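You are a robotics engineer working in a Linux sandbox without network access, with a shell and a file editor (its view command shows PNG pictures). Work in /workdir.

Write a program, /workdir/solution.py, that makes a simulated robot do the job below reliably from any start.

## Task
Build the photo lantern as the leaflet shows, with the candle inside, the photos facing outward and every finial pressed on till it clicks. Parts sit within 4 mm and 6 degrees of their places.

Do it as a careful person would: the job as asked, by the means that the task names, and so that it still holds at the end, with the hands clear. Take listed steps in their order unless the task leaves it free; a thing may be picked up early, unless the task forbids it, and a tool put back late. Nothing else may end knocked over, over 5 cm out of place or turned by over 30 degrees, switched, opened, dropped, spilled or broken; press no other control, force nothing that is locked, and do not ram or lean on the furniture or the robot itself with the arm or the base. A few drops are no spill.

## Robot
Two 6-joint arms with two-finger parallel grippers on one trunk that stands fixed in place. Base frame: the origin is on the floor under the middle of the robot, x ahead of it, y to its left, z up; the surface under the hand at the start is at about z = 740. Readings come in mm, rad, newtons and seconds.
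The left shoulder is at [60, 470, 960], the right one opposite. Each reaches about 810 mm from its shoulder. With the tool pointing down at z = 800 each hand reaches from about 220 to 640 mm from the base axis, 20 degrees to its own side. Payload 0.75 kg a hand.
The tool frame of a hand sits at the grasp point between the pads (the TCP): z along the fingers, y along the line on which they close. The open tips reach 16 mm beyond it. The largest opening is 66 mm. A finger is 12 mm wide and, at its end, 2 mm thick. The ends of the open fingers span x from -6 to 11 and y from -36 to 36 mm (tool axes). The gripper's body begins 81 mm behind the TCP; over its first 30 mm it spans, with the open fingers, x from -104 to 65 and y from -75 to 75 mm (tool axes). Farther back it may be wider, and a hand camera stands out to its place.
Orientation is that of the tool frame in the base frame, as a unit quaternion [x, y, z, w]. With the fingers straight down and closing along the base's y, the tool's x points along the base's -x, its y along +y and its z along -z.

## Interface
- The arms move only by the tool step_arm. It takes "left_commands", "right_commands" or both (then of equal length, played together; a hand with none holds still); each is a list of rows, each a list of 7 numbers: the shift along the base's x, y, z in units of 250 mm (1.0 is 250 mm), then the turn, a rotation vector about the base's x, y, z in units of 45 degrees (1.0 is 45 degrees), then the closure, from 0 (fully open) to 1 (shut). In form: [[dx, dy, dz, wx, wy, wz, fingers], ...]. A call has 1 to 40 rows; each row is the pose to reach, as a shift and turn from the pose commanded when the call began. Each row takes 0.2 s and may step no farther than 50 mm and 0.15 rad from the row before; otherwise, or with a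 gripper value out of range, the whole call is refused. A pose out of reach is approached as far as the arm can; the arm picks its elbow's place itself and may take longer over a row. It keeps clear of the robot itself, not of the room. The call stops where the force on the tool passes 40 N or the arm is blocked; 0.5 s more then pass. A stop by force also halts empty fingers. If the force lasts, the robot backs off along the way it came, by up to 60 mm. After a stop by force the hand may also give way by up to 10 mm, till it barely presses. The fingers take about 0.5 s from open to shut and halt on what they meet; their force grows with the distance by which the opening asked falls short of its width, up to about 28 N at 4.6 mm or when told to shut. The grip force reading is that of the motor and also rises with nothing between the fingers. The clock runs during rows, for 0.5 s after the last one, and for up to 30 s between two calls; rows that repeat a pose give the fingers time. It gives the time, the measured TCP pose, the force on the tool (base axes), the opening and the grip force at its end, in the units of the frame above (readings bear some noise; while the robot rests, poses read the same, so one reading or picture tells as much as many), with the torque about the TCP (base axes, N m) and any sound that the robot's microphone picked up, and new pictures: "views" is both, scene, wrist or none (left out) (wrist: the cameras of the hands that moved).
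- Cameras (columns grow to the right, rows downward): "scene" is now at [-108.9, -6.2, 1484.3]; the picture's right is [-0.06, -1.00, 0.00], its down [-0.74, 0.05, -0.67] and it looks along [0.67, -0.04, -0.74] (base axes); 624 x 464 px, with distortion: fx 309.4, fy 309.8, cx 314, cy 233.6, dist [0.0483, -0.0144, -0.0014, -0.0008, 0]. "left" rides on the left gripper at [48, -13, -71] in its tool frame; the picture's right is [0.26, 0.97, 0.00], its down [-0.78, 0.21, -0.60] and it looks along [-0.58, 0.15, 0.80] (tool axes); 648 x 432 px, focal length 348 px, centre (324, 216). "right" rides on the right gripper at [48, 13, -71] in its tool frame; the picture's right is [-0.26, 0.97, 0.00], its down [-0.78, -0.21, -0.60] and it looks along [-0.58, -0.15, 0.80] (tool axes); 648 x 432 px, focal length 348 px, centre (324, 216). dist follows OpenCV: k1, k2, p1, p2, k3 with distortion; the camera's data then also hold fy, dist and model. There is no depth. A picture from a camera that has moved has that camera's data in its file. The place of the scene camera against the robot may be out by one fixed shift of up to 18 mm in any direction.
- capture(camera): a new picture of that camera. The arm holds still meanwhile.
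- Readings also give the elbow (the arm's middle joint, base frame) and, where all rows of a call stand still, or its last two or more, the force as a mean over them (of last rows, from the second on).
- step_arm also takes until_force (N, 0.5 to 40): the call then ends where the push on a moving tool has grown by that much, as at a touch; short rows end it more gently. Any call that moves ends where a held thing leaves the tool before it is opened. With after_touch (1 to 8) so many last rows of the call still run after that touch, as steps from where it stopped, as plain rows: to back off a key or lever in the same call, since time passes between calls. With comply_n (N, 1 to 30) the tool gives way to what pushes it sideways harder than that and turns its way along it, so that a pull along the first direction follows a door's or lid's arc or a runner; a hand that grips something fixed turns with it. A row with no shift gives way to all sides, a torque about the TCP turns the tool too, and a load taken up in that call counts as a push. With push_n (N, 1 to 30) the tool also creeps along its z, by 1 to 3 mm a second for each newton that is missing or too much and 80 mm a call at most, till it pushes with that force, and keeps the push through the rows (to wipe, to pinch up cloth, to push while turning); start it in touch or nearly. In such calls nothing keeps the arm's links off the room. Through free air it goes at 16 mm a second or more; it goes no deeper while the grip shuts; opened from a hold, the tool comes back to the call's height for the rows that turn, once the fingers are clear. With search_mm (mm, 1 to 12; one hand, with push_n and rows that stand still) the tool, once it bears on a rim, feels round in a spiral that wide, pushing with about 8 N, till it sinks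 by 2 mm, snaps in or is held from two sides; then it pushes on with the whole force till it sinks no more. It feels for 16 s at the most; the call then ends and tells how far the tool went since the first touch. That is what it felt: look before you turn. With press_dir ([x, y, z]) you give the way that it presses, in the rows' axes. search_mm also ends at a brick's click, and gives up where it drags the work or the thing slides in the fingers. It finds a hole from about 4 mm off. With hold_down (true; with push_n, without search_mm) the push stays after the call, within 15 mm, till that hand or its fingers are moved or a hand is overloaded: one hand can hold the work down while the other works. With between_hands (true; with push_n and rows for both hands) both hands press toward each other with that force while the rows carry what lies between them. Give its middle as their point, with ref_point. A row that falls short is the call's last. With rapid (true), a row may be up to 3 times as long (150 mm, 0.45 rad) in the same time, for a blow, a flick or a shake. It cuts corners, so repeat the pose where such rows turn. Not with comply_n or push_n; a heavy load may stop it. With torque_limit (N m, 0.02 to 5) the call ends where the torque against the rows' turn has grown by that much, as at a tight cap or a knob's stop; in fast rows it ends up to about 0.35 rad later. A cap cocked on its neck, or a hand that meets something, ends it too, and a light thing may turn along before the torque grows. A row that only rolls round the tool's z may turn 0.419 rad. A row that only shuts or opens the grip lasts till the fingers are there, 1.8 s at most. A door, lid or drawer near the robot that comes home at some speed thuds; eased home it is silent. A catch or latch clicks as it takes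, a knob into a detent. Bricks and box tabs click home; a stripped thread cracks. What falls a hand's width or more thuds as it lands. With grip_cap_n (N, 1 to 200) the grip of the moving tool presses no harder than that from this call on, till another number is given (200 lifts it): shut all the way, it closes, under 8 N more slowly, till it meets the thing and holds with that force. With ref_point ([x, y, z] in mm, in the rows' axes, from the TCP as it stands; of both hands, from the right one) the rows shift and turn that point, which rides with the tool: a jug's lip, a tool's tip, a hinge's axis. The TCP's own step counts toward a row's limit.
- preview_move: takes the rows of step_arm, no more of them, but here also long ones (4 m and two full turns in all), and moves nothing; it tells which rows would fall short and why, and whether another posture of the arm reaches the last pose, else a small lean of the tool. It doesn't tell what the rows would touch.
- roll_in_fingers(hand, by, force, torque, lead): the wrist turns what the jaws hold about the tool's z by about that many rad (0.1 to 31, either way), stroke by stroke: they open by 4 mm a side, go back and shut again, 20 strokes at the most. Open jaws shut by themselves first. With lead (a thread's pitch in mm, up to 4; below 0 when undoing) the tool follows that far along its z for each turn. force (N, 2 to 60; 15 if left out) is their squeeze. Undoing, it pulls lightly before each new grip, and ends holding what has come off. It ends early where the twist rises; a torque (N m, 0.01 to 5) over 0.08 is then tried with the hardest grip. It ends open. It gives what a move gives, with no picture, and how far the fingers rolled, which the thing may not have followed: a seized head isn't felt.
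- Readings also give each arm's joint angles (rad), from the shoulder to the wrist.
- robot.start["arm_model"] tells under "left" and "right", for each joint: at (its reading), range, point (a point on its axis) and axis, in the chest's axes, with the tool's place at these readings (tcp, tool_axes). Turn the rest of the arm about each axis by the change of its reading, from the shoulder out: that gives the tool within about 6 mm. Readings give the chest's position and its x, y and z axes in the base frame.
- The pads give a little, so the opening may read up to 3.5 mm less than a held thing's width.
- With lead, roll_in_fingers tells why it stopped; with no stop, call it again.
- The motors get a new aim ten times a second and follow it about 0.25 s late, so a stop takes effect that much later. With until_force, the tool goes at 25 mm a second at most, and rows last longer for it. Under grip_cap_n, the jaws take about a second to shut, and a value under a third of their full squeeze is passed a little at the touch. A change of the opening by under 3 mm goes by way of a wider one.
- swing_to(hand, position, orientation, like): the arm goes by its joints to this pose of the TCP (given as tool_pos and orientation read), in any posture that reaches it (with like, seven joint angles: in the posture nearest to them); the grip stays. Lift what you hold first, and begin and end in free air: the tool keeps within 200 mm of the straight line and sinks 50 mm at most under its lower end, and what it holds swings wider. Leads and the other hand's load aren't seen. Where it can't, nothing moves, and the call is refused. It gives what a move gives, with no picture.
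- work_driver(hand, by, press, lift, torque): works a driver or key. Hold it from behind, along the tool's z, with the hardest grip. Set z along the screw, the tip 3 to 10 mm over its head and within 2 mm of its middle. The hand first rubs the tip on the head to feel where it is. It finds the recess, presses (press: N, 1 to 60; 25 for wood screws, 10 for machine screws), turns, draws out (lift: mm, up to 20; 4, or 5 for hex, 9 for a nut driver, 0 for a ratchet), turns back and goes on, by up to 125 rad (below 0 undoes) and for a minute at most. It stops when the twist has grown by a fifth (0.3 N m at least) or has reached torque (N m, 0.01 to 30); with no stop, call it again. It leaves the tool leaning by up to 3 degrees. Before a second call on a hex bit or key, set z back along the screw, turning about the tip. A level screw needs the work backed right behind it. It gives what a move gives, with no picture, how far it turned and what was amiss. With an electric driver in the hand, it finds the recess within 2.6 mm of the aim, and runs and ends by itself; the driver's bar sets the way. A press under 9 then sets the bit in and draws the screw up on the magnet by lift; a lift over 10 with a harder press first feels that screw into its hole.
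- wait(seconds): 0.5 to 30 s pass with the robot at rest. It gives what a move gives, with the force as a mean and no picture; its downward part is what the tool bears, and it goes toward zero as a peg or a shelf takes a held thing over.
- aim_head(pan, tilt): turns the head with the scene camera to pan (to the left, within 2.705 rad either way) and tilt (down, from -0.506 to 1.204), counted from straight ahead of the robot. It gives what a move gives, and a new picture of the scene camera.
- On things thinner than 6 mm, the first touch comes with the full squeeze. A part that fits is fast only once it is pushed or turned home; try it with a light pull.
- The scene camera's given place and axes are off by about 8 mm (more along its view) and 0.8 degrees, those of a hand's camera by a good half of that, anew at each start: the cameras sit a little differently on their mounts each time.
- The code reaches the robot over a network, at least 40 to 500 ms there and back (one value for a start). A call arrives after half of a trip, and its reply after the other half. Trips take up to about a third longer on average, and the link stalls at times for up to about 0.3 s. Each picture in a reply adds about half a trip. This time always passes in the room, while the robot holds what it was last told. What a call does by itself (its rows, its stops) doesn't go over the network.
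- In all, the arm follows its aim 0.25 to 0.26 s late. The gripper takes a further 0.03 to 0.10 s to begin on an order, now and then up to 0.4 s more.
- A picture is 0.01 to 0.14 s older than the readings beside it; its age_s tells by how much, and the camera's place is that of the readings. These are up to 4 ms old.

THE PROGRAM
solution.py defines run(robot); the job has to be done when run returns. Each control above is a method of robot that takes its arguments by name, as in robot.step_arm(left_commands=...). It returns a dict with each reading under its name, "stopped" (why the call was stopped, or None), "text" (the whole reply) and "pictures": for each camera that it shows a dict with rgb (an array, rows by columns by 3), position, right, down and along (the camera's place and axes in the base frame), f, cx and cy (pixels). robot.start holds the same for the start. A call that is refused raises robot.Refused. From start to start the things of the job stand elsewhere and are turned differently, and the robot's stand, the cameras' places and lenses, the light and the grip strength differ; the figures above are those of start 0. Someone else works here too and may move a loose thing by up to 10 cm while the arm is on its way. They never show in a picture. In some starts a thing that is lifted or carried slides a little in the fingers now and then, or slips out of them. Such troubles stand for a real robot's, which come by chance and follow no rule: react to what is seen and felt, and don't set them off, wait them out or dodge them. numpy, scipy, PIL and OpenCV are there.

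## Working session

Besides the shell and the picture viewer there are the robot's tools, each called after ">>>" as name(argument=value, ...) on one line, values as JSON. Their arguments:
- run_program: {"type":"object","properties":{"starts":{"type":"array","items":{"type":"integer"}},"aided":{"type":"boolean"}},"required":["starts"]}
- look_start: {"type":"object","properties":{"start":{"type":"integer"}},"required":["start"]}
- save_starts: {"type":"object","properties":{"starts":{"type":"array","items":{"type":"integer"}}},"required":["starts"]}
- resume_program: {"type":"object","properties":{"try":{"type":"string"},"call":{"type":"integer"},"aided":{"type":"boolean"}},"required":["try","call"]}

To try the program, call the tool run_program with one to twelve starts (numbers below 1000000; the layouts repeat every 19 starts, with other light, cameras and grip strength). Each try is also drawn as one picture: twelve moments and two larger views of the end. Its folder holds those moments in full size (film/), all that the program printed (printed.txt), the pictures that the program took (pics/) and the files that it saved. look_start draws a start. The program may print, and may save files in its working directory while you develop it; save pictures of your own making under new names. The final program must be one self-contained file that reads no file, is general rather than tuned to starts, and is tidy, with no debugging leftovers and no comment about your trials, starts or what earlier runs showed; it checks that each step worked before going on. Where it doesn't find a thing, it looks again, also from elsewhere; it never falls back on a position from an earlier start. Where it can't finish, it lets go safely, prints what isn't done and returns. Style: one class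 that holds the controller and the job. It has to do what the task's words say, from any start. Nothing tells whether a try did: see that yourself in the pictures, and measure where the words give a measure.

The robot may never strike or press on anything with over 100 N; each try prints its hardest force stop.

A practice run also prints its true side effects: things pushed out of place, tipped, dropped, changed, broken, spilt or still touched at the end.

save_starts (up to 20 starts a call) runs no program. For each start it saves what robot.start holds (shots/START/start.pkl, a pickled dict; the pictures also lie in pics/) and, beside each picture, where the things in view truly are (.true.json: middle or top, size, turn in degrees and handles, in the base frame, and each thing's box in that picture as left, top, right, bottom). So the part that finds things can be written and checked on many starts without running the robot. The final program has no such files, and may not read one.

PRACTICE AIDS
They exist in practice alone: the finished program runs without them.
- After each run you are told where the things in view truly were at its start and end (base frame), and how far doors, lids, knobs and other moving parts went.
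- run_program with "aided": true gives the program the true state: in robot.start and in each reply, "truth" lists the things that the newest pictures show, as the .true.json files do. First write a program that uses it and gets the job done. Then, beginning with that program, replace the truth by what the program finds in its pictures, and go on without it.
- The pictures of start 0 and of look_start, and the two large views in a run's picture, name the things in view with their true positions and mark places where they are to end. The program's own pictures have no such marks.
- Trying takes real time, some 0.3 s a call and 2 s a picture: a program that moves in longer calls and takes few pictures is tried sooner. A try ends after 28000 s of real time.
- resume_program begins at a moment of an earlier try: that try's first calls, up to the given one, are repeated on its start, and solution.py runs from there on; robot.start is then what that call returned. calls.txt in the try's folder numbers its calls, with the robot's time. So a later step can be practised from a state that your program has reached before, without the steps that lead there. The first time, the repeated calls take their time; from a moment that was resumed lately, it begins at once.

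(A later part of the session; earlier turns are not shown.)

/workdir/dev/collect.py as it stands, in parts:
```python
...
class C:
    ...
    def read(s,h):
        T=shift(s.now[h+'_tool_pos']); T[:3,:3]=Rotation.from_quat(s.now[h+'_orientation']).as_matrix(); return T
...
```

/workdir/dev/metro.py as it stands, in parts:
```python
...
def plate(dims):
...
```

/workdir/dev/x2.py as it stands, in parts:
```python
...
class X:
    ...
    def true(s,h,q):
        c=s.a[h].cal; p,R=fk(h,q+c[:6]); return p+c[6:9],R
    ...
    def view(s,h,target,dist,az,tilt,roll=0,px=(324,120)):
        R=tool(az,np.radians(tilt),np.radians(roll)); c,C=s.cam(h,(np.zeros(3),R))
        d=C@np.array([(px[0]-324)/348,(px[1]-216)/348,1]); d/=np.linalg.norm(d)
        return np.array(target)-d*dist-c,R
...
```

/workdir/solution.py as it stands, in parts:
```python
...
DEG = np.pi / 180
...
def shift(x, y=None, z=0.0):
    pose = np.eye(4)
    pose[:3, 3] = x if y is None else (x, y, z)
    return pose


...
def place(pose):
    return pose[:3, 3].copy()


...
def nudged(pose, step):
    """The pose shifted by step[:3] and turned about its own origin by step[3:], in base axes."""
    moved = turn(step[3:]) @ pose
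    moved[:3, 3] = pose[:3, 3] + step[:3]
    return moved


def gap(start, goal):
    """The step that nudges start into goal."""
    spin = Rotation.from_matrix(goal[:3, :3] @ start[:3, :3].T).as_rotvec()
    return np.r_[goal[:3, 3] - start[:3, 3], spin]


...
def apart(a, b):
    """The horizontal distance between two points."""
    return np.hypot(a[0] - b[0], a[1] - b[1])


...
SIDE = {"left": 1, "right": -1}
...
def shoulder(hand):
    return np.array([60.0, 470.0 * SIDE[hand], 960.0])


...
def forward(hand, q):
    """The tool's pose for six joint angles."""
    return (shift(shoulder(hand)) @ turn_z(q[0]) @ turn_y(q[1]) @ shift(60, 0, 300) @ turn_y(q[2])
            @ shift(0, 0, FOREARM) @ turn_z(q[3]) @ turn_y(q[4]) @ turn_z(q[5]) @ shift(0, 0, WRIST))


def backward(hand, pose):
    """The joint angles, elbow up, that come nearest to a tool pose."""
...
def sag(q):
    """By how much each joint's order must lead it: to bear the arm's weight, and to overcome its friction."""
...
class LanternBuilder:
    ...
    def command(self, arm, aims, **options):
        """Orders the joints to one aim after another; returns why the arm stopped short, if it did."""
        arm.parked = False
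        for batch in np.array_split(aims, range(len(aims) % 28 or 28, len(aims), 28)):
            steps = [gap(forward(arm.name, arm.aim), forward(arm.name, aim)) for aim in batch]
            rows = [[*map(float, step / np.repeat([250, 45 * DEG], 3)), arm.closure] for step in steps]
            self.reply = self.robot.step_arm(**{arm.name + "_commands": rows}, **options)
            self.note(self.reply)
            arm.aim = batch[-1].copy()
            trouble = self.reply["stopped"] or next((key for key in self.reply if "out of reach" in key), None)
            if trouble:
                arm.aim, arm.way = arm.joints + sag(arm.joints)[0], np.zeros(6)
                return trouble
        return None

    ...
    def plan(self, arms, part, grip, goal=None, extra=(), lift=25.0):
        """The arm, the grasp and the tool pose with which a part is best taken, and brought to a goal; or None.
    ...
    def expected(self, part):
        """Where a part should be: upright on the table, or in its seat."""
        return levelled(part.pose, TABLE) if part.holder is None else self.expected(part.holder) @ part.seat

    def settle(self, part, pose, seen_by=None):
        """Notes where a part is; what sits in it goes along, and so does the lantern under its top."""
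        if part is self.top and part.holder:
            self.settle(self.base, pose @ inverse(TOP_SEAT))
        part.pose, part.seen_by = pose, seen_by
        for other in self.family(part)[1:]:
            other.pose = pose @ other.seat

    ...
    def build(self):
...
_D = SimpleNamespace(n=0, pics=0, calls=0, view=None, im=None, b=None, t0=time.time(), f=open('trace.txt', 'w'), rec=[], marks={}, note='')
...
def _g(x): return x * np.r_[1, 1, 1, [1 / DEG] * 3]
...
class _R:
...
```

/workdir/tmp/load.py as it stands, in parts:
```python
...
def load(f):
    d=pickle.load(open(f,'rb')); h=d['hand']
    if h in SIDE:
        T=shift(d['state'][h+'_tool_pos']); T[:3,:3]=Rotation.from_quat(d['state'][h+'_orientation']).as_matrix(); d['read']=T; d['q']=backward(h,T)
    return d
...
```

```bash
    def take_hold(self, part, plan):
        """Looks at a part from just above and grips it."""
        arm, grip = plan.arm, plan.grip
        self.make_way(arm)
        self.set_fingers(arm, grip.opening)
        self.travel(arm, raised(plan.tool, 40))
        if not self.find(self.snap(arm), part, 10):
            raise RuntimeError(f"the {part.name} is not where it was")
        goal = nearest(tool_poses(part, part.pose, plan.grasp), plan.tool)
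        self.glide(arm, goal, 14)
        self.align(arm, goal, 1.8, 1.2 * DEG, 2)
        self.relax(arm)
        self.set_fingers(arm, 0)
        tool = tool_of(arm)
        if not -4.5 < arm.opening - grip.width < 2.5:
            self.set_fingers(arm, grip.opening)
            self.glide(arm, raised(tool, 50))
            raise RuntimeError(f"the fingers missed the {part.name}")
        return nudged(plan.grasp, gap(plan.grasp, inverse(tool) @ goal @ plan.grasp) * (1, 0, 1, 0, 1, 0))

    def pick(self, part, plan, lift):
        """Grips a part and lifts it along its own axis."""
        part.grasp = self.take_hold(part, plan)
        plan.arm.held, part.grip, part.holder = part, plan.grip, None
        self.glide(plan.arm, shift(part.pose[:3, 2] * lift) @ tool_of(plan.arm), 10)

    def ready(self, part, grip, goal, arms=None, extra=(), lift=25.0):
        """Plans how to take a part, once the arm that is to do it has seen it."""
        for _ in range(3):
            plan = self.plan(arms or [arm for arm in self.arms if arm.calibrated], part, grip, goal, extra, lift)
            target = part.holder or part
            if plan and target.seen_by == plan.arm.name:
                return plan
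            arm = plan.arm if plan else min(arms or self.arms, key=lambda arm: apart(shoulder(arm.name), place(part.pose)))
            if not plan and target.seen_by:
                break
            self.locate(arm, target)
        return None

    def fetch(self, parts, seats, grip, arms, lift):
        """Picks up the first of some parts that can be brought to one of some seats, unless one is held already."""
        for arm in self.arms:
            if arm.held:
                return arm
        for part, seat in product(parts, seats):
            plan = self.ready(part, grip, self.expected(self.base) @ seat, arms, (), lift)
            if plan:
                part.goal = seat
                self.pick(part, plan, 35)
                return plan.arm
        raise RuntimeError(f"the {parts[0].name} can't be brought to its place")

    def holding_at(self, arm, pose):
        """The tool pose, nearest to the present one, that puts the held part at a pose."""
        return nearest(tool_poses(arm.held, pose, arm.held.grasp), tool_of(arm))

    def bring(self, arm, goal, height):
        """Carries the held part to a height above its goal, and so far short of it that the hand's camera sees it."""
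        effort = self.judge(arm, arm.held.grip.opening, margins=(0, 8), lift=height)
        cost, tool = self.easiest(effort, arm.held, goal, arm.held.grasp)
        if cost == np.inf:
            raise RuntimeError(f"the {arm.held.name} can't be brought to its place")
        tool = raised(tool, height)
        ahead, eye = -level(yaw(tool)), place(tool @ MOUNTS[arm.name]) - place(tool @ arm.held.grasp) + 20 * UP
        short = eye[2] * np.tan(np.pi - lean(tool) + 14 * DEG) + eye @ ahead
        self.travel(arm, shift(-ahead * np.clip(short, 0, 130)) @ tool)

    def look_at_goal(self, arm, plate, needed):
        """Measures in one picture how the part lies in the hand and where the plate is that it is to go into."""
        view = self.snap(arm)
        if not self.see_held(arm, view):
            raise RuntimeError(f"the {arm.held.name} is not seen in the fingers")
        if not self.find(view, plate, 6) and needed and not self.find(view, plate, 30):
            raise RuntimeError(f"the {plate.name} is not where it was")

    def hover(self, arm, pose, angle):
        """Brings the held part near a pose, and to within an angle of its attitude; tells whether it had to move."""
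        goal = self.holding_at(arm, pose)
        miss = gap(tool_of(arm), goal)
        if np.linalg.norm(miss[:3]) < 9 and np.linalg.norm(miss[3:]) < 1.3 * angle:
            return False
        self.glide(arm, goal, 14)
        self.align(arm, goal, 3.5, angle)
        return True

    def sink_in(self, arm, plate, depth, doubt, catch, angle):
        """Brings the held part upright over its seat and feels for the way in, which begins depth above the seat."""
        part = arm.held
        self.bring(arm, self.expected(self.base) @ part.goal, depth + 20)
        self.look_at_goal(arm, plate, True)
        for _ in range(4):
            for _ in range(2):
                if self.hover(arm, raised(levelled(self.base.pose) @ part.goal, depth + 8), angle):
                    self.look_at_goal(arm, plate, False)
            mouth = shift(carry(self.base.pose @ part.goal, depth * UP)) @ turn_z(yaw(tool_of(arm)))
            if self.feel_for(arm, place(part.grasp), mouth, doubt, catch, min(depth, 5), 3):
                return
            self.land(arm, place(part.grasp), place(mouth) + 8 * UP)
            self.look_at_goal(arm, plate, False)
        raise RuntimeError(f"the {part.name} did not go in")

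    def push_home(self, arm, goal, beyond):
        """Moves the held part straight down to its goal and a little beyond; returns by how much it stays too high."""
        self.glide(arm, raised(tool_of(arm), goal[2, 3] - arm.held.pose[2, 3] - beyond), 4, free=False)
        return arm.held.pose[2, 3] - goal[2, 3]

    def let_go(self, arm, lift=50):
        """Opens the fingers on a part that stands on the table or in its seat in the lantern, and lifts them off."""
        part = arm.held
        self.relax(arm)
        arm.held, part.grasp = None, None
        part.holder, part.seat = None if part.goal is None else self.base, part.goal
        part.pose = self.expected(part)
        self.set_fingers(arm, part.grip.opening - 3)
        self.glide(arm, raised(tool_of(arm), lift), 14)

    def seat(self, arm, lift):
        """Pushes the held part home and lets go of it."""
        if self.push_home(arm, self.base.pose @ arm.held.goal, 4) > 3:
            raise RuntimeError(f"the {arm.held.name} did not go all the way in")
        self.let_go(arm, lift)

    def put_aside(self, part, grip, keep_out):
        """Moves a small part to a free spot near an arm, outside some solids."""
        plan = self.ready(part, grip, None)
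        if plan is None:
            raise RuntimeError(f"the {part.name} is out of reach")
        arm = plan.arm
        solids = [footprint(corners) for corners in self.solids([part]) + keep_out]
        spots = [np.array([x, y, TABLE]) for x in np.arange(260, 640, 15.0) for y in np.arange(-620, 621, 15.0)]
        costs = [(2 * max(0, 75 + max(inside(corners, spot) for corners in solids)) + 4 * max(0, 35 - inside(self.mat, spot))
                  + abs(apart(shoulder(arm.name), spot) - 420) / 4 + apart(spot, place(part.pose)) / 20, *spot) for spot in spots]
        for _, *spot in sorted(costs)[:200:8]:
            plan = self.plan([arm], part, grip, shift(spot), keep_out[:1])
            if plan:
                part.goal = None
                self.pick(part, plan, 30)
                self.travel(arm, raised(self.easiest(self.judge(arm, grip.opening), part, shift(spot), part.grasp)[1], 15))
                self.push_home(arm, shift(spot), 2)
                return self.let_go(arm)
        raise RuntimeError(f"there is no room for the {part.name}")

    # ------------------------------------------------------------ the base

    def get_bearings(self):
        """Finds the parts, and learns the arms' errors on the two plates."""
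        self.survey()
        missing = [part.name for part in self.parts if part.pose is None and part not in (self.candle, *self.finials)]
        if missing:
            raise RuntimeError("not found: " + ", ".join(missing))
        plates = (self.top, self.base)
        rough = [place(plate.pose) for plate in plates]
        self.learn_arm(self.left, self.top, 4)
        for arm in self.arms:
            self.learn_arm(arm, self.base, 5)
        offsets = [(place(plate.pose) - spot) * (1, 1, 0) for plate, spot in zip(plates, rough) if plate.seen_by]
        if not offsets:
            raise RuntimeError("the hands' cameras found neither plate")
        self.scene_shift += np.mean(offsets, 0)
        self.mat += np.mean(offsets, 0)
        for part in self.parts:
            if part.pose is not None and not part.seen_by and not part.holder:
                self.settle(part, shift(np.mean(offsets, 0)) @ part.pose)
        for arm, rack in ((self.right, self.slide_rack), (self.left, self.pillar_rack)):
            if arm.calibrated:
                self.locate(arm, rack)
        self.search(self.candle)

    def work_way(self):
        """The way along which the base can be slid to where both arms work best on it."""
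        start = place(self.base.pose)
        small = [part for part in (self.candle, *self.finials) if part.pose is not None]
        large = [footprint(corners) for corners in self.solids([self.base, *small, *self.pillars, *self.slides])]

        def room(spot):
            return -max(inside(corners, spot) for corners in large)

        def way_to(spot, bend):
            via = (start + spot) / 2 + bend * np.cross(UP, spot - start)
            return np.concatenate([np.linspace(start, via, 5), np.linspace(via, spot, 5)[1:]])

        def spot_cost(spot):
            left, right = (apart(shoulder(hand), spot) for hand in SIDE)
            return (2 * max(0, left - 555) + max(0, right - 570) + 0.05 * (left + right) + 0.6 * max(0, 160 - room(spot))
                    + 20 * max(0, 120 - room(spot)) + 20 * max(0, 100 - inside(self.mat, spot)) + 0.03 * apart(start, spot)
                    + 8 * sum(apart(place(part.pose), spot) < 160 for part in small))

        spots = sorted((np.array([x, y, TABLE]) for x in np.arange(340, 540, 8.0) for y in np.arange(-100, 220, 8.0)), key=spot_cost)
        ways = [(spot_cost(spot) + 10 * abs(bend) + 20 * max(0, min(122, room(start)) - min(map(room, way_to(spot, bend)[1:-1]))),
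                 way_to(spot, bend)) for spot in spots[:250] for bend in (0, 0.15, -0.15, 0.3, -0.3)]
        return min(ways, key=lambda entry: entry[0])[1]

    def bring_base(self):
        """Slides the base to where both arms reach it, once the small parts are out of its way."""
        way = self.work_way()
        lantern = lathe([(PLATE_RADIUS + 10, 0), (PLATE_RADIUS + 10, 165)]) + way[-1]
        swept = np.concatenate([lathe([(PLATE_RADIUS + 8, 1)]) + spot for spot in way])
        for part, grip in [(self.candle, CANDLE_GRIP)] + [(finial, FINIAL_GRIP) for finial in self.finials]:
            if part.pose is not None and (inside(footprint(swept), place(part.pose)) > -grip.width / 2 - 8 or (
                    apart(place(part.pose), way[-1]) < 200 and not self.plan(self.arms, part, grip, None, [lantern]))):
                self.put_aside(part, grip, [lantern, swept])
        for _ in range(2):
            if apart(place(self.base.pose), way[-1]) > 12:
                self.slide_base(way)
                way = np.linspace(place(self.expected(self.base)), way[-1], 3)
        for arm in self.arms:
            self.learn_arm(arm, self.base, 4 if arm.calibrated else 7)
            if not arm.calibrated:
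                raise RuntimeError(f"the {arm.name} hand's camera did not find the base")

    def slide_base(self, way):
        """Drags the base by the fingertips, set into its recess."""
        opening, plans = 22, []
        for arm, tilt, swing in product(self.arms, (0, 8, 16, 24, 32), (0, 20, -20, 40, -40)):
            if arm.calibrated:
                effort = self.judge(arm, opening, [self.base])
                attitude = pointing(place(CANDLE_SEAT), bearing(arm.name, way[-1]) + swing * DEG, tilt * DEG) @ shift(-3, 0, -17.5)
                plans.append((max(effort(shift(spot) @ attitude) for spot in way) + tilt / 10, arm, attitude))
        cost, arm, attitude = min(plans, key=lambda plan: plan[0])
        if cost == np.inf:
            raise RuntimeError("the base is out of reach")
        self.make_way(arm)
        self.set_fingers(arm, opening)
        self.travel(arm, raised(shift(place(self.base.pose)) @ attitude, 60))
        if not self.find(self.snap(arm), self.base, 15):
            raise RuntimeError("the base is not where it was")
        start = place(self.base.pose)
        depth = (start[2] - TABLE - 2) * UP
        self.glide(arm, raised(shift(start) @ attitude, 12), 20)
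        self.glide(arm, raised(shift(start) @ attitude, -2), 4, free=False)
        slack = 20 * (way[-1] - way[-2]) / np.linalg.norm(way[-1] - way[-2])
        for spot in (way[len(way) // 2] + slack, way[-1] + slack, way[-1] + 3 * UP):
            self.glide(arm, shift(spot + depth) @ attitude, 10, free=False)
        self.glide(arm, raised(tool_of(arm), 60), 14)
        self.base.spot += 1
        self.settle(self.base, shift(way[-1]) @ turn_z(yaw(self.base.pose)))
        self.locate(arm, self.base)

    # ------------------------------------------------------------ pillars, candle and top

    def free_seats(self, seats, arm):
        """The seats that no part has taken, the farthest from an arm first."""
        return sorted((seat for seat in seats if not any(part.seat is seat for part in self.parts)),
                      key=lambda seat: -apart(shoulder(arm.name), place(self.base.pose @ seat)))

    def set_pillar(self):
        """Sets the nearest pillar of the rack into the farthest free hole."""
        pillars = sorted(self.family(self.pillar_rack)[1:], key=lambda part: apart(shoulder("left"), place(part.pose)))
        arm = self.fetch(pillars, self.free_seats(PILLAR_SEATS, self.left), PILLAR_GRIP, [self.left], 45)
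        self.sink_in(arm, self.base, HOLE_DEPTH, (0.8, 0.5), (1.0, 1.0), 0.8 * DEG)
        self.seat(arm, 70)

    def set_candle(self):
        """Sets the candle into the recess, from a spot near an arm if it stands too far for an upright hand."""
        upright = SimpleNamespace(**{**vars(CANDLE_GRIP), "tilts": CANDLE_GRIP.tilts[:5]})
        if self.candle.grasp is None and not self.ready(self.candle, upright, self.expected(self.base) @ CANDLE_SEAT):
            self.put_aside(self.candle, CANDLE_GRIP, [lathe([(PLATE_RADIUS + 10, 0), (PLATE_RADIUS + 10, 165)]) + place(self.base.pose)])
        arm = self.fetch([self.candle], [CANDLE_SEAT], upright, None, 25)
        self.sink_in(arm, self.base, RECESS_DEPTH, (0.8, 0.5), (0.9, 0.9), 1.2 * DEG)
        self.seat(arm, 100)

    def set_top(self):
        """Lowers the top onto the six pins."""
        arm, pin = self.left, PILLAR_LENGTH - PILLAR_SHOULDER
        if not arm.held:
            self.locate(arm, self.base)
        self.fetch([self.top], [TOP_SEAT], KNOB_GRIP, [arm], 40)
        goal = levelled(self.base.pose) @ TOP_SEAT
        self.travel(arm, raised(self.easiest(self.judge(arm, KNOB_GRIP.opening), self.top, goal, self.top.grasp)[1], pin + 15))
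        self.see_held(arm, self.snap(arm))
        self.hover(arm, raised(goal, pin + 6), 0.45 * DEG)
        if not self.feel_for(arm, place(self.top.grasp), raised(goal, pin), (1.5, 1.5), (1.8, 1.8), 9, 6):
            raise RuntimeError("the top did not go onto the pins")
        self.seat(arm, 50)

    # ------------------------------------------------------------ slides

    def turn_lantern(self, heading):
        """Turns the lantern on the table by its knob."""
        arm = self.left
        for _ in range(5):
            angle = wrap(heading - yaw(self.base.pose))
            if abs(angle) < 7 * DEG:
                return
            angle, top = np.clip(angle, -80 * DEG, 80 * DEG), self.expected(self.top)
            effort, plans = self.judge(arm, KNOB_GRIP.opening, [self.top], lift=40), []
            for tilt in KNOB_GRIP.tilts:
                grasp = grasp_of(KNOB_GRIP, tilt)
                for tools in zip(*(tool_poses(self.top, top @ turn_z(angle * share), grasp) for share in (0, 0.5, 1))):
                    plans.append(SimpleNamespace(cost=max(map(effort, tools)) + tilt / 12, arm=arm, grasp=grasp, tool=tools[0], grip=KNOB_GRIP))
            plan = min(plans, key=lambda plan: plan.cost)
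            if plan.cost == np.inf:
                raise RuntimeError("the lantern's knob is out of reach")
            self.take_hold(self.top, plan)
            top, start, turned = levelled(self.top.pose), tool_of(arm), 0.0
            asked = 0.0
            while abs(angle - turned) > 3 * DEG and abs(asked) < abs(angle) + 25 * DEG:
                asked += angle - turned
                self.glide(arm, top @ turn_z(asked) @ inverse(top) @ start, 16, free=False)
                turned = gap(start, tool_of(arm))[5]
            self.relax(arm)
            self.settle(self.top, levelled(tool_of(arm) @ inverse(start) @ top))
            self.set_fingers(arm, KNOB_GRIP.opening)
            self.glide(arm, raised(tool_of(arm), 45), 14)
            view = self.snap(arm)
            if not self.find(view, self.top, 12) and not self.find(view, self.top, 30):
                raise RuntimeError("the lantern is not where it was turned to")
        raise RuntimeError("the lantern does not turn")

    def take_post(self, seat):
        """Puts the left hand's camera where it sees the face of a slide that the right hand brings to a seat."""
        goal, grasp = self.expected(self.base) @ seat, self.right.held.grasp
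        hand = carry(goal @ inverse(grasp), self.body(self.right))
        poses = self.viewpoints(self.left, self.base, (350, 380, 410), (25, 18, 32), (15, 0, 30, -15), (0,), 30, place(goal), [hand + 130 * UP])
        if not poses:
            raise RuntimeError("the left hand finds no place to watch from")
        self.set_fingers(self.left, OPENING)
        self.travel(self.left, poses[0])

    def watch(self, plate, pivot):
        """Measures with the left camera how the held slide stands against a plate; it is surest at the height pivot."""
        slide, tool, view = self.right.held, tool_of(self.right), self.snap(self.left)
        view.hidden = cover(view, [carry(tool, finger(self.right.opening, side)) for side in (1, -1)], 4)
        found = find_plate(view, plate.model, plate.pose, spread([5, 5, 3], [0.6, 0.6, 1.5]), self.blind(view, plate))
        if found.share < 0.6 or found.count < 40:
            raise RuntimeError(f"the {plate.name} is not where it was")
        view.pose = plate.pose @ inverse(found.pose) @ view.pose
        ledge = carry(self.base.pose @ slide.goal @ shift(0, -8, SLIDE_BODY), block(100, 16, -TOP_HEIGHT, 0))
        doubt = spread([1.5, 0.5, 1.5], [0.4, 1.0, 0.5], slide.pose, (slide.pose[2, 3] - pivot) * UP)
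        found = fit(view, slide.model, slide.pose, doubt, cover(view, [ledge], 1))
        if found.share < 0.45:
            raise RuntimeError(f"the {slide.name} is not seen in the fingers")
        slide.pose, slide.grasp = found.pose, inverse(tool) @ found.pose

    def thread_slide(self, arm):
        """Puts the held slide into the top's slot: first the near corner, then the rest of its foot."""
        slide, corner, slant = arm.held, shift(SLIDE_WIDTH / 2, 0, 0), turn_y(5 * DEG)
        self.bring(arm, self.expected(self.base) @ slide.goal, SLIDE_BODY + 22)
        self.look_at_goal(arm, self.top, True)
        for _ in range(5):
            for _ in range(2):
                mouth = raised(levelled(self.base.pose) @ slide.goal, SLIDE_BODY) @ shift(SLOT_LENGTH / 2 - 3.5, 0, 0)
                if self.hover(arm, raised(mouth, 8) @ slant @ inverse(corner), 0.7 * DEG):
                    self.look_at_goal(arm, self.top, False)
            self.watch(self.top, slide.pose[2, 3])
            mouth = raised(levelled(self.base.pose) @ slide.goal, SLIDE_BODY) @ shift(SLOT_LENGTH / 2 - 3.5, 0, 0)
            if self.feel_for(arm, place(slide.grasp @ corner), mouth, (0.5, 0.5), (2.5, 0.65), 4, 3):
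                attitude = shift(-place(slide.pose @ corner)) @ tool_of(arm)
                path = [joints_for(arm, shift(carry(mouth, (along, 0, -down))) @ attitude)
                        for along, down in ((1.5, 3.5), (3, 3.5), (4, 3.5), (4.5, 4), (4.5, 5), (4.5, 7), (4.5, 9), (4, 11), (3.5, 13), (3.5, 13))]
                self.drive(arm, path, free=False)
                if carry(inverse(mouth), place(slide.pose @ corner))[2] < -8.5:
                    return
            self.land(arm, place(slide.grasp @ corner), place(mouth) + 8 * UP, 0)
            self.look_at_goal(arm, self.top, False)
        raise RuntimeError(f"the {slide.name} did not go into the top's slot")

    def lower_slide(self, arm):
        """Lowers the threaded slide between the pillars and feels for the base's slot."""
        slide = arm.held
        mouth = levelled(self.base.pose @ slide.goal, self.base.pose[2, 3] + BASE_HEIGHT)
        self.glide(arm, self.holding_at(arm, raised(mouth, 85)), 5, free=False)
        for _ in range(5):
            self.glide(arm, self.holding_at(arm, raised(mouth, 6)), 8, free=False)
            self.watch(self.base, self.top.pose[2, 3])
            if apart(place(slide.pose), place(mouth)) < 2.5:
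                if self.feel_for(arm, place(slide.grasp), mouth, (0.4, 0.7), (0.9, 1.4), 4, 3, 0):
                    return
            self.glide(arm, self.holding_at(arm, raised(mouth, 30)), 8, free=False)
        raise RuntimeError(f"the {slide.name} did not go into the base's slot")

    def set_slide(self, seat, colour):
        """Turns a seat to the side where the right hand holds a slide with its photo outward, and drops one in."""
        centre = place(self.base.pose)
        ahead = bearing("right", centre) + np.arcsin(SLOT_CIRCLE / apart(shoulder("right"), centre))
        self.turn_lantern(ahead + np.pi - yaw(seat))
        slides = [slide for slide in self.family(self.slide_rack)[1:] if slide.model.colour == colour]
        slides.sort(key=lambda slide: apart(shoulder("right"), place(slide.pose)))
        arm = self.fetch(slides, [seat], SLIDE_GRIP, [self.right], SLIDE_BODY + 12)
        self.take_post(seat)
        self.thread_slide(arm)
        self.lower_slide(arm)
        self.seat(arm, 45)

    # ------------------------------------------------------------ finials

    def set_finial(self):
        """Presses a finial onto a free pin till it clicks."""
        loose = [part for part in self.finials if part.holder is None]
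        if all(part.pose is None for part in loose):
            self.survey()
        if all(part.pose is None for part in loose):
            self.search(loose[0])
        loose = [part for part in loose if part.pose is not None]
        arm = self.right if loose[0].pose[1, 3] < 0 else self.left
        arm = self.fetch(loose, self.free_seats(FINIAL_SEATS, arm)[::-1], FINIAL_GRIP, None, 35)
        finial, clicks = arm.held, self.clicks
        self.sink_in(arm, self.top, PILLAR_LENGTH - PILLAR_SHOULDER - TOP_HEIGHT, (0.8, 0.8), (1.8, 1.8), 1.2 * DEG)
        for _ in range(7):
            if self.clicks > clicks:
                return self.let_go(arm)
            self.descend(arm, place(finial.grasp), 5)
        self.let_go(arm)
        print(f"the {finial.name} did not click")

    # ------------------------------------------------------------ the whole job

    def recover(self):
        """Gets the hands clear and finds out anew where things are."""
        self.survey()
        for part in self.parts:
            part.seen_by = None

    def attempt(self, step, *arguments):
        for left in (2, 1, 0):
            try:
                return step(*arguments)
            except (RuntimeError, self.robot.Refused) as trouble:
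                if not left:
                    raise
                print(f"Trying again: {trouble}")
                self.recover()

    def build(self):
        self.attempt(self.get_bearings)
        self.attempt(self.bring_base)
        for _ in self.pillars:
            self.attempt(self.set_pillar)
        self.attempt(self.set_candle)
        self.attempt(self.set_top)
        home = yaw(self.base.pose)
        front = round((np.pi - home) / SIXTH - 0.5)
        for k, colour in enumerate(SLIDE_ORDER):
            self.attempt(self.set_slide, SLIDE_SEATS[(front + k) % 6], colour)
        self.attempt(self.turn_lantern, home)
        for _ in self.finials:
            self.attempt(self.set_finial)
        for arm in self.arms:
            self.park(arm)
E
cat > src/90_main.py <<'E'


def run(robot):
    LanternBuilder(robot).build()
E
python3 - <<'E'
f='/workdir/src/30_vision.py'; s=open(f).read()
s=s.replace('''def inside(corners, point):''','''def footprint(points):
    return cv2.convexHull(points[:, :2].astype(np.float32))[:, 0]


def inside(corners, point):''')
open(f,'w').write(s)
f='/workdir/dev/trace.py'; s=open(f).read()
a=s.index('class _R:'); b=s.index('def _wrap')
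s=s[:a]+'''def _consts():
    c = {n: v for n, v in globals().items() if n.isupper() and not n.startswith('_') and isinstance(v, (SimpleNamespace, np.ndarray))}
    for n, v in list(globals().items()):
        if n.isupper() and isinstance(v, (list, dict)): c.update({(n, k): x for k, x in (v.items() if isinstance(v, dict) else enumerate(v)) if isinstance(x, (SimpleNamespace, np.ndarray))})
    return c
class _P(pickle.Pickler):
    ids = {id(v): n for n, v in _consts().items()}
    def persistent_id(s, o): return repr(s.ids[id(o)]) if id(o) in s.ids else None
class _U(pickle.Unpickler):
    def persistent_load(s, n): return _consts()[eval(n)]
def _state():
    f = io.BytesIO(); _P(f).dump({k: v for k, v in vars(_D.b).items() if k not in ('robot', 'reply')}); return f.getvalue()
class _R:
    def __init__(s, r): s.r = r; s.start = r.start; s.Refused = r.Refused
    def __getattr__(s, name):
        def f(**k):
            rec = dict(name=name, k=k, stack=[fr.name for fr in traceback.extract_stack()[-22:-1] if fr.name != 'g'])
            if _D.b is not None:
                rec['aim'] = [a.aim.copy() for a in _D.b.arms]
                if name == 'capture': rec['state'] = _state()
            _D.calls += 1; o = getattr(s.r, name)(**k)
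            if name in ('capture', 'aim_head'): _D.pics += 1
            rec['pic'] = _D.pics; rec['o'] = {a: b for a, b in o.items() if a != 'pictures'}; _D.rec.append(rec)
            rec['cams'] = {c: {a: b for a, b in p.items() if a != 'rgb'} for c, p in (o.get('pictures') or {}).items()}
            odd = {k: v for k, v in o.items() if k not in s.start and k not in ('taken', 'truth') and 'joints allow' not in k and 'mean force' not in k}
            if o['stopped'] or odd: _log('!!', name, o['stopped'], odd, show=bool(o['stopped']) or 'click' not in str(odd))
            return o
        return f
'''+s[b:]
s=s.replace('import pickle, time','import io, pickle, time').replace("truth={}, note=''","rec=[], marks={}, note=''")
s=s.replace('''_wrap('peck', after=lambda s, r, arm, p, goal, *a: (r - goal, 'F', np.array(s.reply[arm.name + '_contact_force'])))
''','''_wrap('land', after=lambda s, r, arm, p, goal, *a: (turn_z(-yaw(tool_of(arm)))[:3, :3] @ (r - goal) * (-1, -1, 1),))
_wrap('descend', after=lambda s, r, arm, *a: (r, 'F', np.array(s.reply[arm.name + '_contact_force'])))
_wrap('watch', after=lambda s, r, *a: (_g(gap(np.eye(4), inverse(s.base.pose @ s.right.held.goal) @ s.right.held.pose)),))
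_wrap('work_way', after=lambda s, r, *a: (r[0], r[4], r[-1], [round(apart(shoulder(h), r[-1])) for h in SIDE]))
_att = LanternBuilder.attempt
def _attempt(self, step, *a):
    _D.marks[_D.calls] = _state(); _log('STEP', step.__name__, 'clock', getattr(self, 'reply', {}).get('clock'), 'real %.0f' % (time.time() - _D.t0)); return _att(self, step, *a)
LanternBuilder.attempt = _attempt
_rc = LanternBuilder.recover
def _recover(self, *a):
    _log('TROUBLE', repr(sys.exc_info()[1])); return _rc(self, *a)
LanternBuilder.recover = _recover
''').replace("'see_held', 'work_spot')","'see_held')").replace('import io,','import sys, io,')
s=s.replace("    setattr(LanternBuilder, name, g)","    g.__name__ = name; setattr(LanternBuilder, name, g)")
s=s.replace("'pick', 'let_go', 'recover', 'check')","'pick', 'let_go', 'check', 'thread', 'lower', 'take_', 'search')")
s=s.replace("pickle.dump(_D.truth, open('truth.pkl', 'wb'))","pickle.dump(dict(rec=_D.rec, marks=_D.marks, end=_state(), start={a: b for a, b in robot.start.items() if a != 'pictures'}), open('rec.pkl', 'wb'))")
s=s.replace("_log(traceback.format_exc(limit=-3), show=True)","_log(traceback.format_exc()); _log(traceback.format_exc(limit=-1), show=True)")
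open(f,'w').write(s)
E
./mk.sh trace; python3 -c "
import pickle; s=pickle.load(open('shots/3/start.pkl','rb')); print(s['text'][:1500]); print('click' in s['text'])"
```

```text
1671 solution.py
clock: 0.0
left_tool_pos: [270.0, 634.5, 1076.6]
left_orientation: [-0.001, 1.0, -0.006, -0.008]
left_contact_force: [-0.1, -0.5, -0.8]
left_moment: [0.07, 0.01, 0.04]
left_opening: 66.2
left_gripper_force: 0.1
left_joint angles: [-0.665, -0.291, 0.0, 1.824, -0.002, 1.63, -0.663]
left_elbow: [37.0, 450.9, 1262.9]
right_tool_pos: [355.6, -219.0, 1039.0]
right_orientation: [-0.002, 1.0, -0.006, -0.007]
right_contact_force: [0.2, 0.6, 0.3]
right_moment: [0.03, 0.02, 0.02]
right_opening: 66.2
right_gripper_force: 0.0
right_joint angles: [0.703, 0.108, 0.0, 1.506, 0.0, 1.546, 0.7]
right_elbow: [131.4, -411.3, 1250.8]
chest position: [0.0, -0.0, 960.1]
chest axes: [[1.0, 0.0, 0.0], [0.0, 1.0, 0.0], [0.0, 0.0, 1.0]]
head pan, tilt: [0.031, 0.784]
False
```

```bash
cd /workdir && ls shots | tr '\n' ' '; ls shots/3/pics; python3 - <<'E'
import json,glob
for n in (3,7):
  names={}
  for f in glob.glob(f'/workdir/shots/{n}/pics/*.true.json'):
    d=json.load(open(f)); 
    if n==3 and 'scene' in f: print(str(d)[:1200])
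    for t in (d if isinstance(d,list) else d['things']): names.setdefault(t['name'],set()).add(tuple(t['centre']) if 'centre' in t else str(t)[:80])
  print({k:len(v) for k,v in names.items()})
E
cat tmp/s2.py
```

```text
0 1 10 11 12 13 14 15 16 17 18 2 3 4 5 6 7 8 9 000_left.json
000_left.png
000_left.true.json
000_right.json
000_right.png
000_right.true.json
000_scene.json
000_scene.png
000_scene.true.json
{'time_s': 0.0, 'things': [{'name': 'lantern base', 'centre': [442.0, -51.0, 752.0], 'size': [200.0, 173.0, 24.0], 'yaw': -2.0, 'tilt': 0, 'foot_top_z': [740.0, 763.0], 'box': [303, 251, 361, 308]}, {'name': 'lantern pillar', 'centre': [567.0, 303.0, 813.0], 'size': [12.0, 12.0, 133.0], 'yaw': -90.0, 'tilt': 0, 'foot_top_z': [746.0, 879.0], 'box': [220, 215, 230, 242]}, {'name': 'lantern pillar', 'centre': [567.0, 259.0, 813.0], 'size': [12.0, 12.0, 133.0], 'yaw': -90.0, 'tilt': 0, 'foot_top_z': [746.0, 879.0], 'box': [234, 216, 244, 242]}, {'name': 'lantern pillar', 'centre': [567.0, 215.0, 813.0], 'size': [12.0, 12.0, 133.0], 'yaw': -90.0, 'tilt': 0, 'foot_top_z': [746.0, 879.0], 'box': [248, 217, 256, 243]}, {'name': 'lantern pillar', 'centre': [567.0, 171.0, 813.0], 'size': [12.0, 12.0, 133.0], 'yaw': -90.0, 'tilt': 0, 'foot_top_z': [746.0, 879.0], 'box': [262, 217, 269, 244]}, {'name': 'lantern pillar', 'centre': [567.0, 127.0, 813.0], 'size': [12.0, 12.0, 133.0], 'yaw': -90.0, 'tilt': 0, 'foot_top_z': [746.0, 879.0], 'box': [276, 218, 282, 244]}, {'name': 'lantern pillar', 'centre': [567.0, 83.0, 813.0], 'size': [12.0, 12.0, 133.0], 'yaw': -90.0, 'tilt': 0, 'foot_top_z': [746
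{'lantern base': 1, 'lantern pillar': 6, 'battery candle': 1, 'lantern top': 1, 'blue photo slide': 2, 'orange photo slide': 2, 'green photo slide': 2, 'gold finial': 1}
{'lantern base': 1, 'lantern pillar': 6, 'battery candle': 1, 'lantern top': 1, 'blue photo slide': 2, 'orange photo slide': 2, 'green photo slide': 2, 'gold finial': 1}
exec(open('/workdir/tmp/load.py').read())
ims=[]
for run in RUNS:
    d=load(glob.glob(run+'/00_*.pkl')[0]); t0=time.time(); v=make_view(d); mat=mat_outline(v)
    S=[]
    lf=candidates(v,mat,alone(LEAFLET),np.arange(-20,21,5)*DEG,2,60)
    pr=candidates(v,mat,[(sunk(PILLAR,19),p) for p in PILLAR_PLACES]+[(PILLAR_RACK,np.eye(4))]*3,np.arange(-135,-44,6)*DEG,2,60)
    sr=candidates(v,mat,[(sunk(ANY_SLIDE,19),p) for p in SLIDE_PLACES]+[(SLIDE_RACK,np.eye(4))]*3,np.arange(-135,-44,6)*DEG,2,60)
    S=solids_of(LEAFLET,lf[0][0])+solids_of(SLIDE_RACK,sr[0][0])+solids_of(PILLAR_RACK,pr[0][0])+[s for p in SLIDE_PLACES for s in solids_of(ANY_SLIDE,sr[0][0]@p)]
    pl=candidates(v,mat,alone(BASE),np.arange(0,60,10)*DEG,3,150)
    S+=[s for p,_ in pl[:2] for s in solids_of(BASE,p)]
    ca=candidates(v,mat,alone(CANDLE),[0],3,40,cover(v,S,1))
    S+=[carry(ca[0][0],lathe([(20,0),(10,70)]))]
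    fi=candidates(v,mat,alone(FINIAL),[0],9,25,cover(v,S,0))
    f=lambda L:' '.join('(%d %d %d: %.2f)'%(p[0,3],p[1,3],yaw(p)/DEG,s) for p,s in L)
    tr=lambda n:np.mean([t['centre'][:2]+[t['yaw']] for t in truth(run,n)],0).round()
    print(run[-2:],'%.1fs'%(time.time()-t0),'plates',f(pl),[round(is_thick(v,p),2) for p,s in pl[:2]],tr('base'),tr('top'),'lf',f(lf),'\n  pr',f(pr),tr('pillar'),'sr',f(sr),tr('slide'),'\n  ca',f(ca),tr('candle'),'fi',np.array([s for p,s in fi]))
    L=[(BASE,p) for p,s in pl[:2]]+[(PILLAR,pr[0][0]@p) for p in PILLAR_PLACES]+[(PILLAR_RACK,pr[0][0])]+[(ANY_SLIDE,sr[0][0]@p) for p in SLIDE_PLACES]+[(SLIDE_RACK,sr[0][0]),(CANDLE,ca[0][0]),(LEAFLET,lf[0][0])]+[(FINIAL,p) for p,s in fi if s>.25]
    ims.append(draw(v,lines=L,sc=2.5)[430:800,330:1230])
sheet(ims,2)
```

```bash
cd /workdir && cat > tmp/mock.py <<'E'
import sys,pickle,os,copy
os.chdir('/tmp'); src=open('/workdir/solution.py').read(); exec(compile(src,'/workdir/solution.py','exec'))
class Mock:
    class Refused(Exception): pass
    def __init__(s,n):
        s.start=pickle.load(open(f'/workdir/shots/{n}/start.pkl','rb')); s.o=dict(s.start); s.b=None; s.rows=0
        s.cmd={}
    def aim_head(s,**k): return dict(s.o)
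    def capture(s,camera): return dict(s.start)
    def step_arm(s,**k):
        for arm in s.b.arms:
            rows=k.get(arm.name+'_commands')
            if not rows: continue
            rows=np.array(rows); st=np.diff(np.r_[np.zeros((1,6)),rows[:,:6]*np.repeat([250,45*DEG],3)],axis=0); s.rows+=len(rows)+2.5
            T0=forward(arm.name,arm.aim); P=[T0]+[nudged(T0,r[:6]*np.repeat([250,45*DEG],3)) for r in rows]
            g=np.array([gap(a,b) for a,b in zip(P,P[1:])])
            if np.linalg.norm(g[:,:3],axis=1).max()>50 or np.linalg.norm(g[:,3:],axis=1).max()>.15: print('ROW TOO LONG',_g(g[np.linalg.norm(g[:,:3],axis=1).argmax()]),[f.name for f in traceback.extract_stack()[-12:] if f.name!='g'])
            for T in P:
                a=backward(arm.name,T); w,f=sag(arm.joints); e=a-w-arm.joints; q=arm.joints+np.sign(e)*np.maximum(np.abs(e)-f,0)
                for _ in range(2): w,f=sag(q); e=a-w-arm.joints; q=arm.joints+np.sign(e)*np.maximum(np.abs(e)-f,0)
                arm.joints=q
            if q[2]<.4 or q[4]<.15: print('LIMIT',q,[f.name for f in traceback.extract_stack()[-12:] if f.name!='g'])
            T=shift(-arm.skew)@forward(arm.name,q); s.o[arm.name+'_tool_pos']=place(T); s.o[arm.name+'_orientation']=Rotation.from_matrix(T[:3,:3]).as_quat()
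            s.o[arm.name+'_opening']=max(66*(1-rows[-1,6]),s.w if rows[-1,6]==1 else 0)
        s.o['text']='click'; s.o['clock']=s.rows*.2
        return dict(s.o)
L=LanternBuilder
def snap(self,arm): return SimpleNamespace(hand=arm.name)
def find(self,view,part,span): self.settle(part,self.expected(part),view.hand); return True
def sight(self,arm,plate): self.sightings.append(SimpleNamespace(hand=arm.name,joints=arm.joints)); plate.seen_by=arm.name
_th=L.take_hold
def take_hold(self,part,plan): M.w=plan.grip.width; return _th(self,part,plan)
def search(self,part):
    if part.pose is None: print('SEARCH',part.name); self.settle(part,shift(560+20*len(part.name),-420+(700 if part is self.candle else -30*int(part.name[-1])),740))
_sv=L.survey
def survey(self):
    if self.mat is None: _sv(self)
L.snap,L.find,L.sight,L.take_hold,L.search,L.survey=snap,find,sight,take_hold,search,survey; L.see_held=lambda *a:True; L.watch=lambda *a:None
for n in map(int,sys.argv[1:]):
    M=Mock(n); _D.f=open(f'/workdir/tmp/mock{n}.txt','w'); _D.calls=0; t0=time.time(); b=M.b=_D.b=L(_R(M))
    try: b.build(); print(n,'ok',end=' ')
    except Exception: print(n,traceback.format_exc(limit=-2))
    print('calls',_D.calls,'sim %.0f s'%(M.rows*.2),'cpu %.0f'%(time.time()-t0),place(b.base.pose),[round(apart(shoulder(h),place(b.base.pose))) for h in SIDE],flush=True)
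E
(timeout 550 python3 tmp/mock.py 0 1 2 3 4 > tmp/m1.txt 2>&1 & timeout 550 python3 tmp/mock.py 5 6 7 8 9 > tmp/m2.txt 2>&1; wait); cut -c1-220 tmp/m1.txt tmp/m2.txt | head -90
```

```text
Trying again: the slide 2 can't be brought to its place
Trying again: the slide 2 can't be brought to its place
0 Traceback (most recent call last):
  File "/workdir/solution.py", line 1516, in set_slide
    arm = self.fetch(slides, [seat], SLIDE_GRIP, [self.right], SLIDE_BODY + 12)
  File "/workdir/solution.py", line 1188, in fetch
    raise RuntimeError(f"the {parts[0].name} can't be brought to its place")
RuntimeError: the slide 2 can't be brought to its place

calls 202 sim 523 s cpu 9 [404.  36. 740.] [554, 612]
Trying again: the slide 2 can't be brought to its place
Trying again: the slide 2 can't be brought to its place
1 Traceback (most recent call last):
  File "/workdir/solution.py", line 1475, in thread_slide
    self.bring(arm, self.expected(self.base) @ slide.goal, SLIDE_BODY + 22)
    ~~~~~~~~~~^^^^^^^^^^^^^^^^^^^^^^^^^^^^^^^^^^^^^^^^^^^^^^^^^^^^^^^^^^^^^
  File "/workdir/solution.py", line 1199, in bring
    raise RuntimeError(f"the {arm.held.name} can't be brought to its place")
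RuntimeError: the slide 2 can't be brought to its place

calls 232 sim 583 s cpu 10 [396.  28. 740.] [555, 601]
Trying again: not found: slide rack, slide 1, slide 2, slide 3, slide 4, slide 5, slide 6
Trying again: not found: slide rack, slide 1, slide 2, slide 3, slide 4, slide 5, slide 6
2 Traceback (most recent call last):
  File "/workdir/solution.py", line 1554, in attempt
    return step(*arguments)
  File "/workdir/solution.py", line 1287, in get_bearings
    raise RuntimeError("not found: " + ", ".join(missing))
RuntimeError: not found: slide rack, slide 1, slide 2, slide 3, slide 4, slide 5, slide 6

calls 4 sim 8 s cpu 5 [538.9  -8.  740. ] [677, 665]
SEARCH finial 6
3 ok calls 488 sim 1185 s cpu 15 [388.  20. 740.] [557, 590]
SEARCH finial 6
Trying again: the finial 6 can't be brought to its place
Trying again: the finial 6 can't be brought to its place
4 Traceback (most recent call last):
  File "/workdir/solution.py", line 1533, in set_finial
    arm = self.fetch(loose, self.free_seats(FINIAL_SEATS, arm)[::-1], FINIAL_GRIP, None, 35)
  File "/workdir/solution.py", line 1188, in fetch
    raise RuntimeError(f"the {parts[0].name} can't be brought to its place")
RuntimeError: the finial 6 can't be brought to its place

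calls 475 sim 1171 s cpu 13 [348.  20. 740.] [534, 568]
Trying again: the slide 2 can't be brought to its place
Trying again: the slide 2 can't be brought to its place
5 Traceback (most recent call last):
  File "/workdir/solution.py", line 1516, in set_slide
    arm = self.fetch(slides, [seat], SLIDE_GRIP, [self.right], SLIDE_BODY + 12)
  File "/workdir/solution.py", line 1188, in fetch
    raise RuntimeError(f"the {parts[0].name} can't be brought to its place")
RuntimeError: the slide 2 can't be brought to its place

calls 225 sim 573 s cpu 8 [452.  84. 740.] [550, 679]
SEARCH finial 5
SEARCH finial 6
Trying again: the finial 6 can't be brought to its place
Trying again: the finial 6 can't be brought to its place
6 Traceback (most recent call last):
  File "/workdir/solution.py", line 1533, in set_finial
    arm = self.fetch(loose, self.free_seats(FINIAL_SEATS, arm)[::-1], FINIAL_GRIP, None, 35)
  File "/workdir/solution.py", line 1188, in fetch
    raise RuntimeError(f"the {parts[0].name} can't be brought to its place")
RuntimeError: the finial 6 can't be brought to its place

calls 498 sim 1232 s cpu 15 [380.  20. 740.] [552, 585]
Trying again: the slide 2 can't be brought to its place
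Trying again: the slide 2 can't be brought to its place
7 Traceback (most recent call last):
  File "/workdir/solution.py", line 1516, in set_slide
    arm = self.fetch(slides, [seat], SLIDE_GRIP, [self.right], SLIDE_BODY + 12)
  File "/workdir/solution.py", line 1188, in fetch
    raise RuntimeError(f"the {parts[0].name} can't be brought to its place")
RuntimeError: the slide 2 can't be brought to its place

calls 215 sim 550 s cpu 11 [412.  36. 740.] [559, 616]
Trying again: the slide 2 can't be brought to its place
Trying again: the slide 2 can't be brought to its place
8 Traceback (most recent call last):
  File "/workdir/solution.py", line 1516, in set_slide
    arm = self.fetch(slides, [seat], SLIDE_GRIP, [self.right], SLIDE_BODY + 12)
  File "/workdir/solution.py", line 1188, in fetch
    raise RuntimeError(f"the {parts[0].name} can't be brought to its place")
RuntimeError: the slide 2 can't be brought to its place

calls 222 sim 577 s cpu 10 [404.  36. 740.] [554, 612]
Trying again: the slide 2 can't be brought to its place
Trying again: the slide 2 can't be brought to its place
9 Traceback (most recent call last):
  File "/workdir/solution.py", line 1516, in set_slide
```

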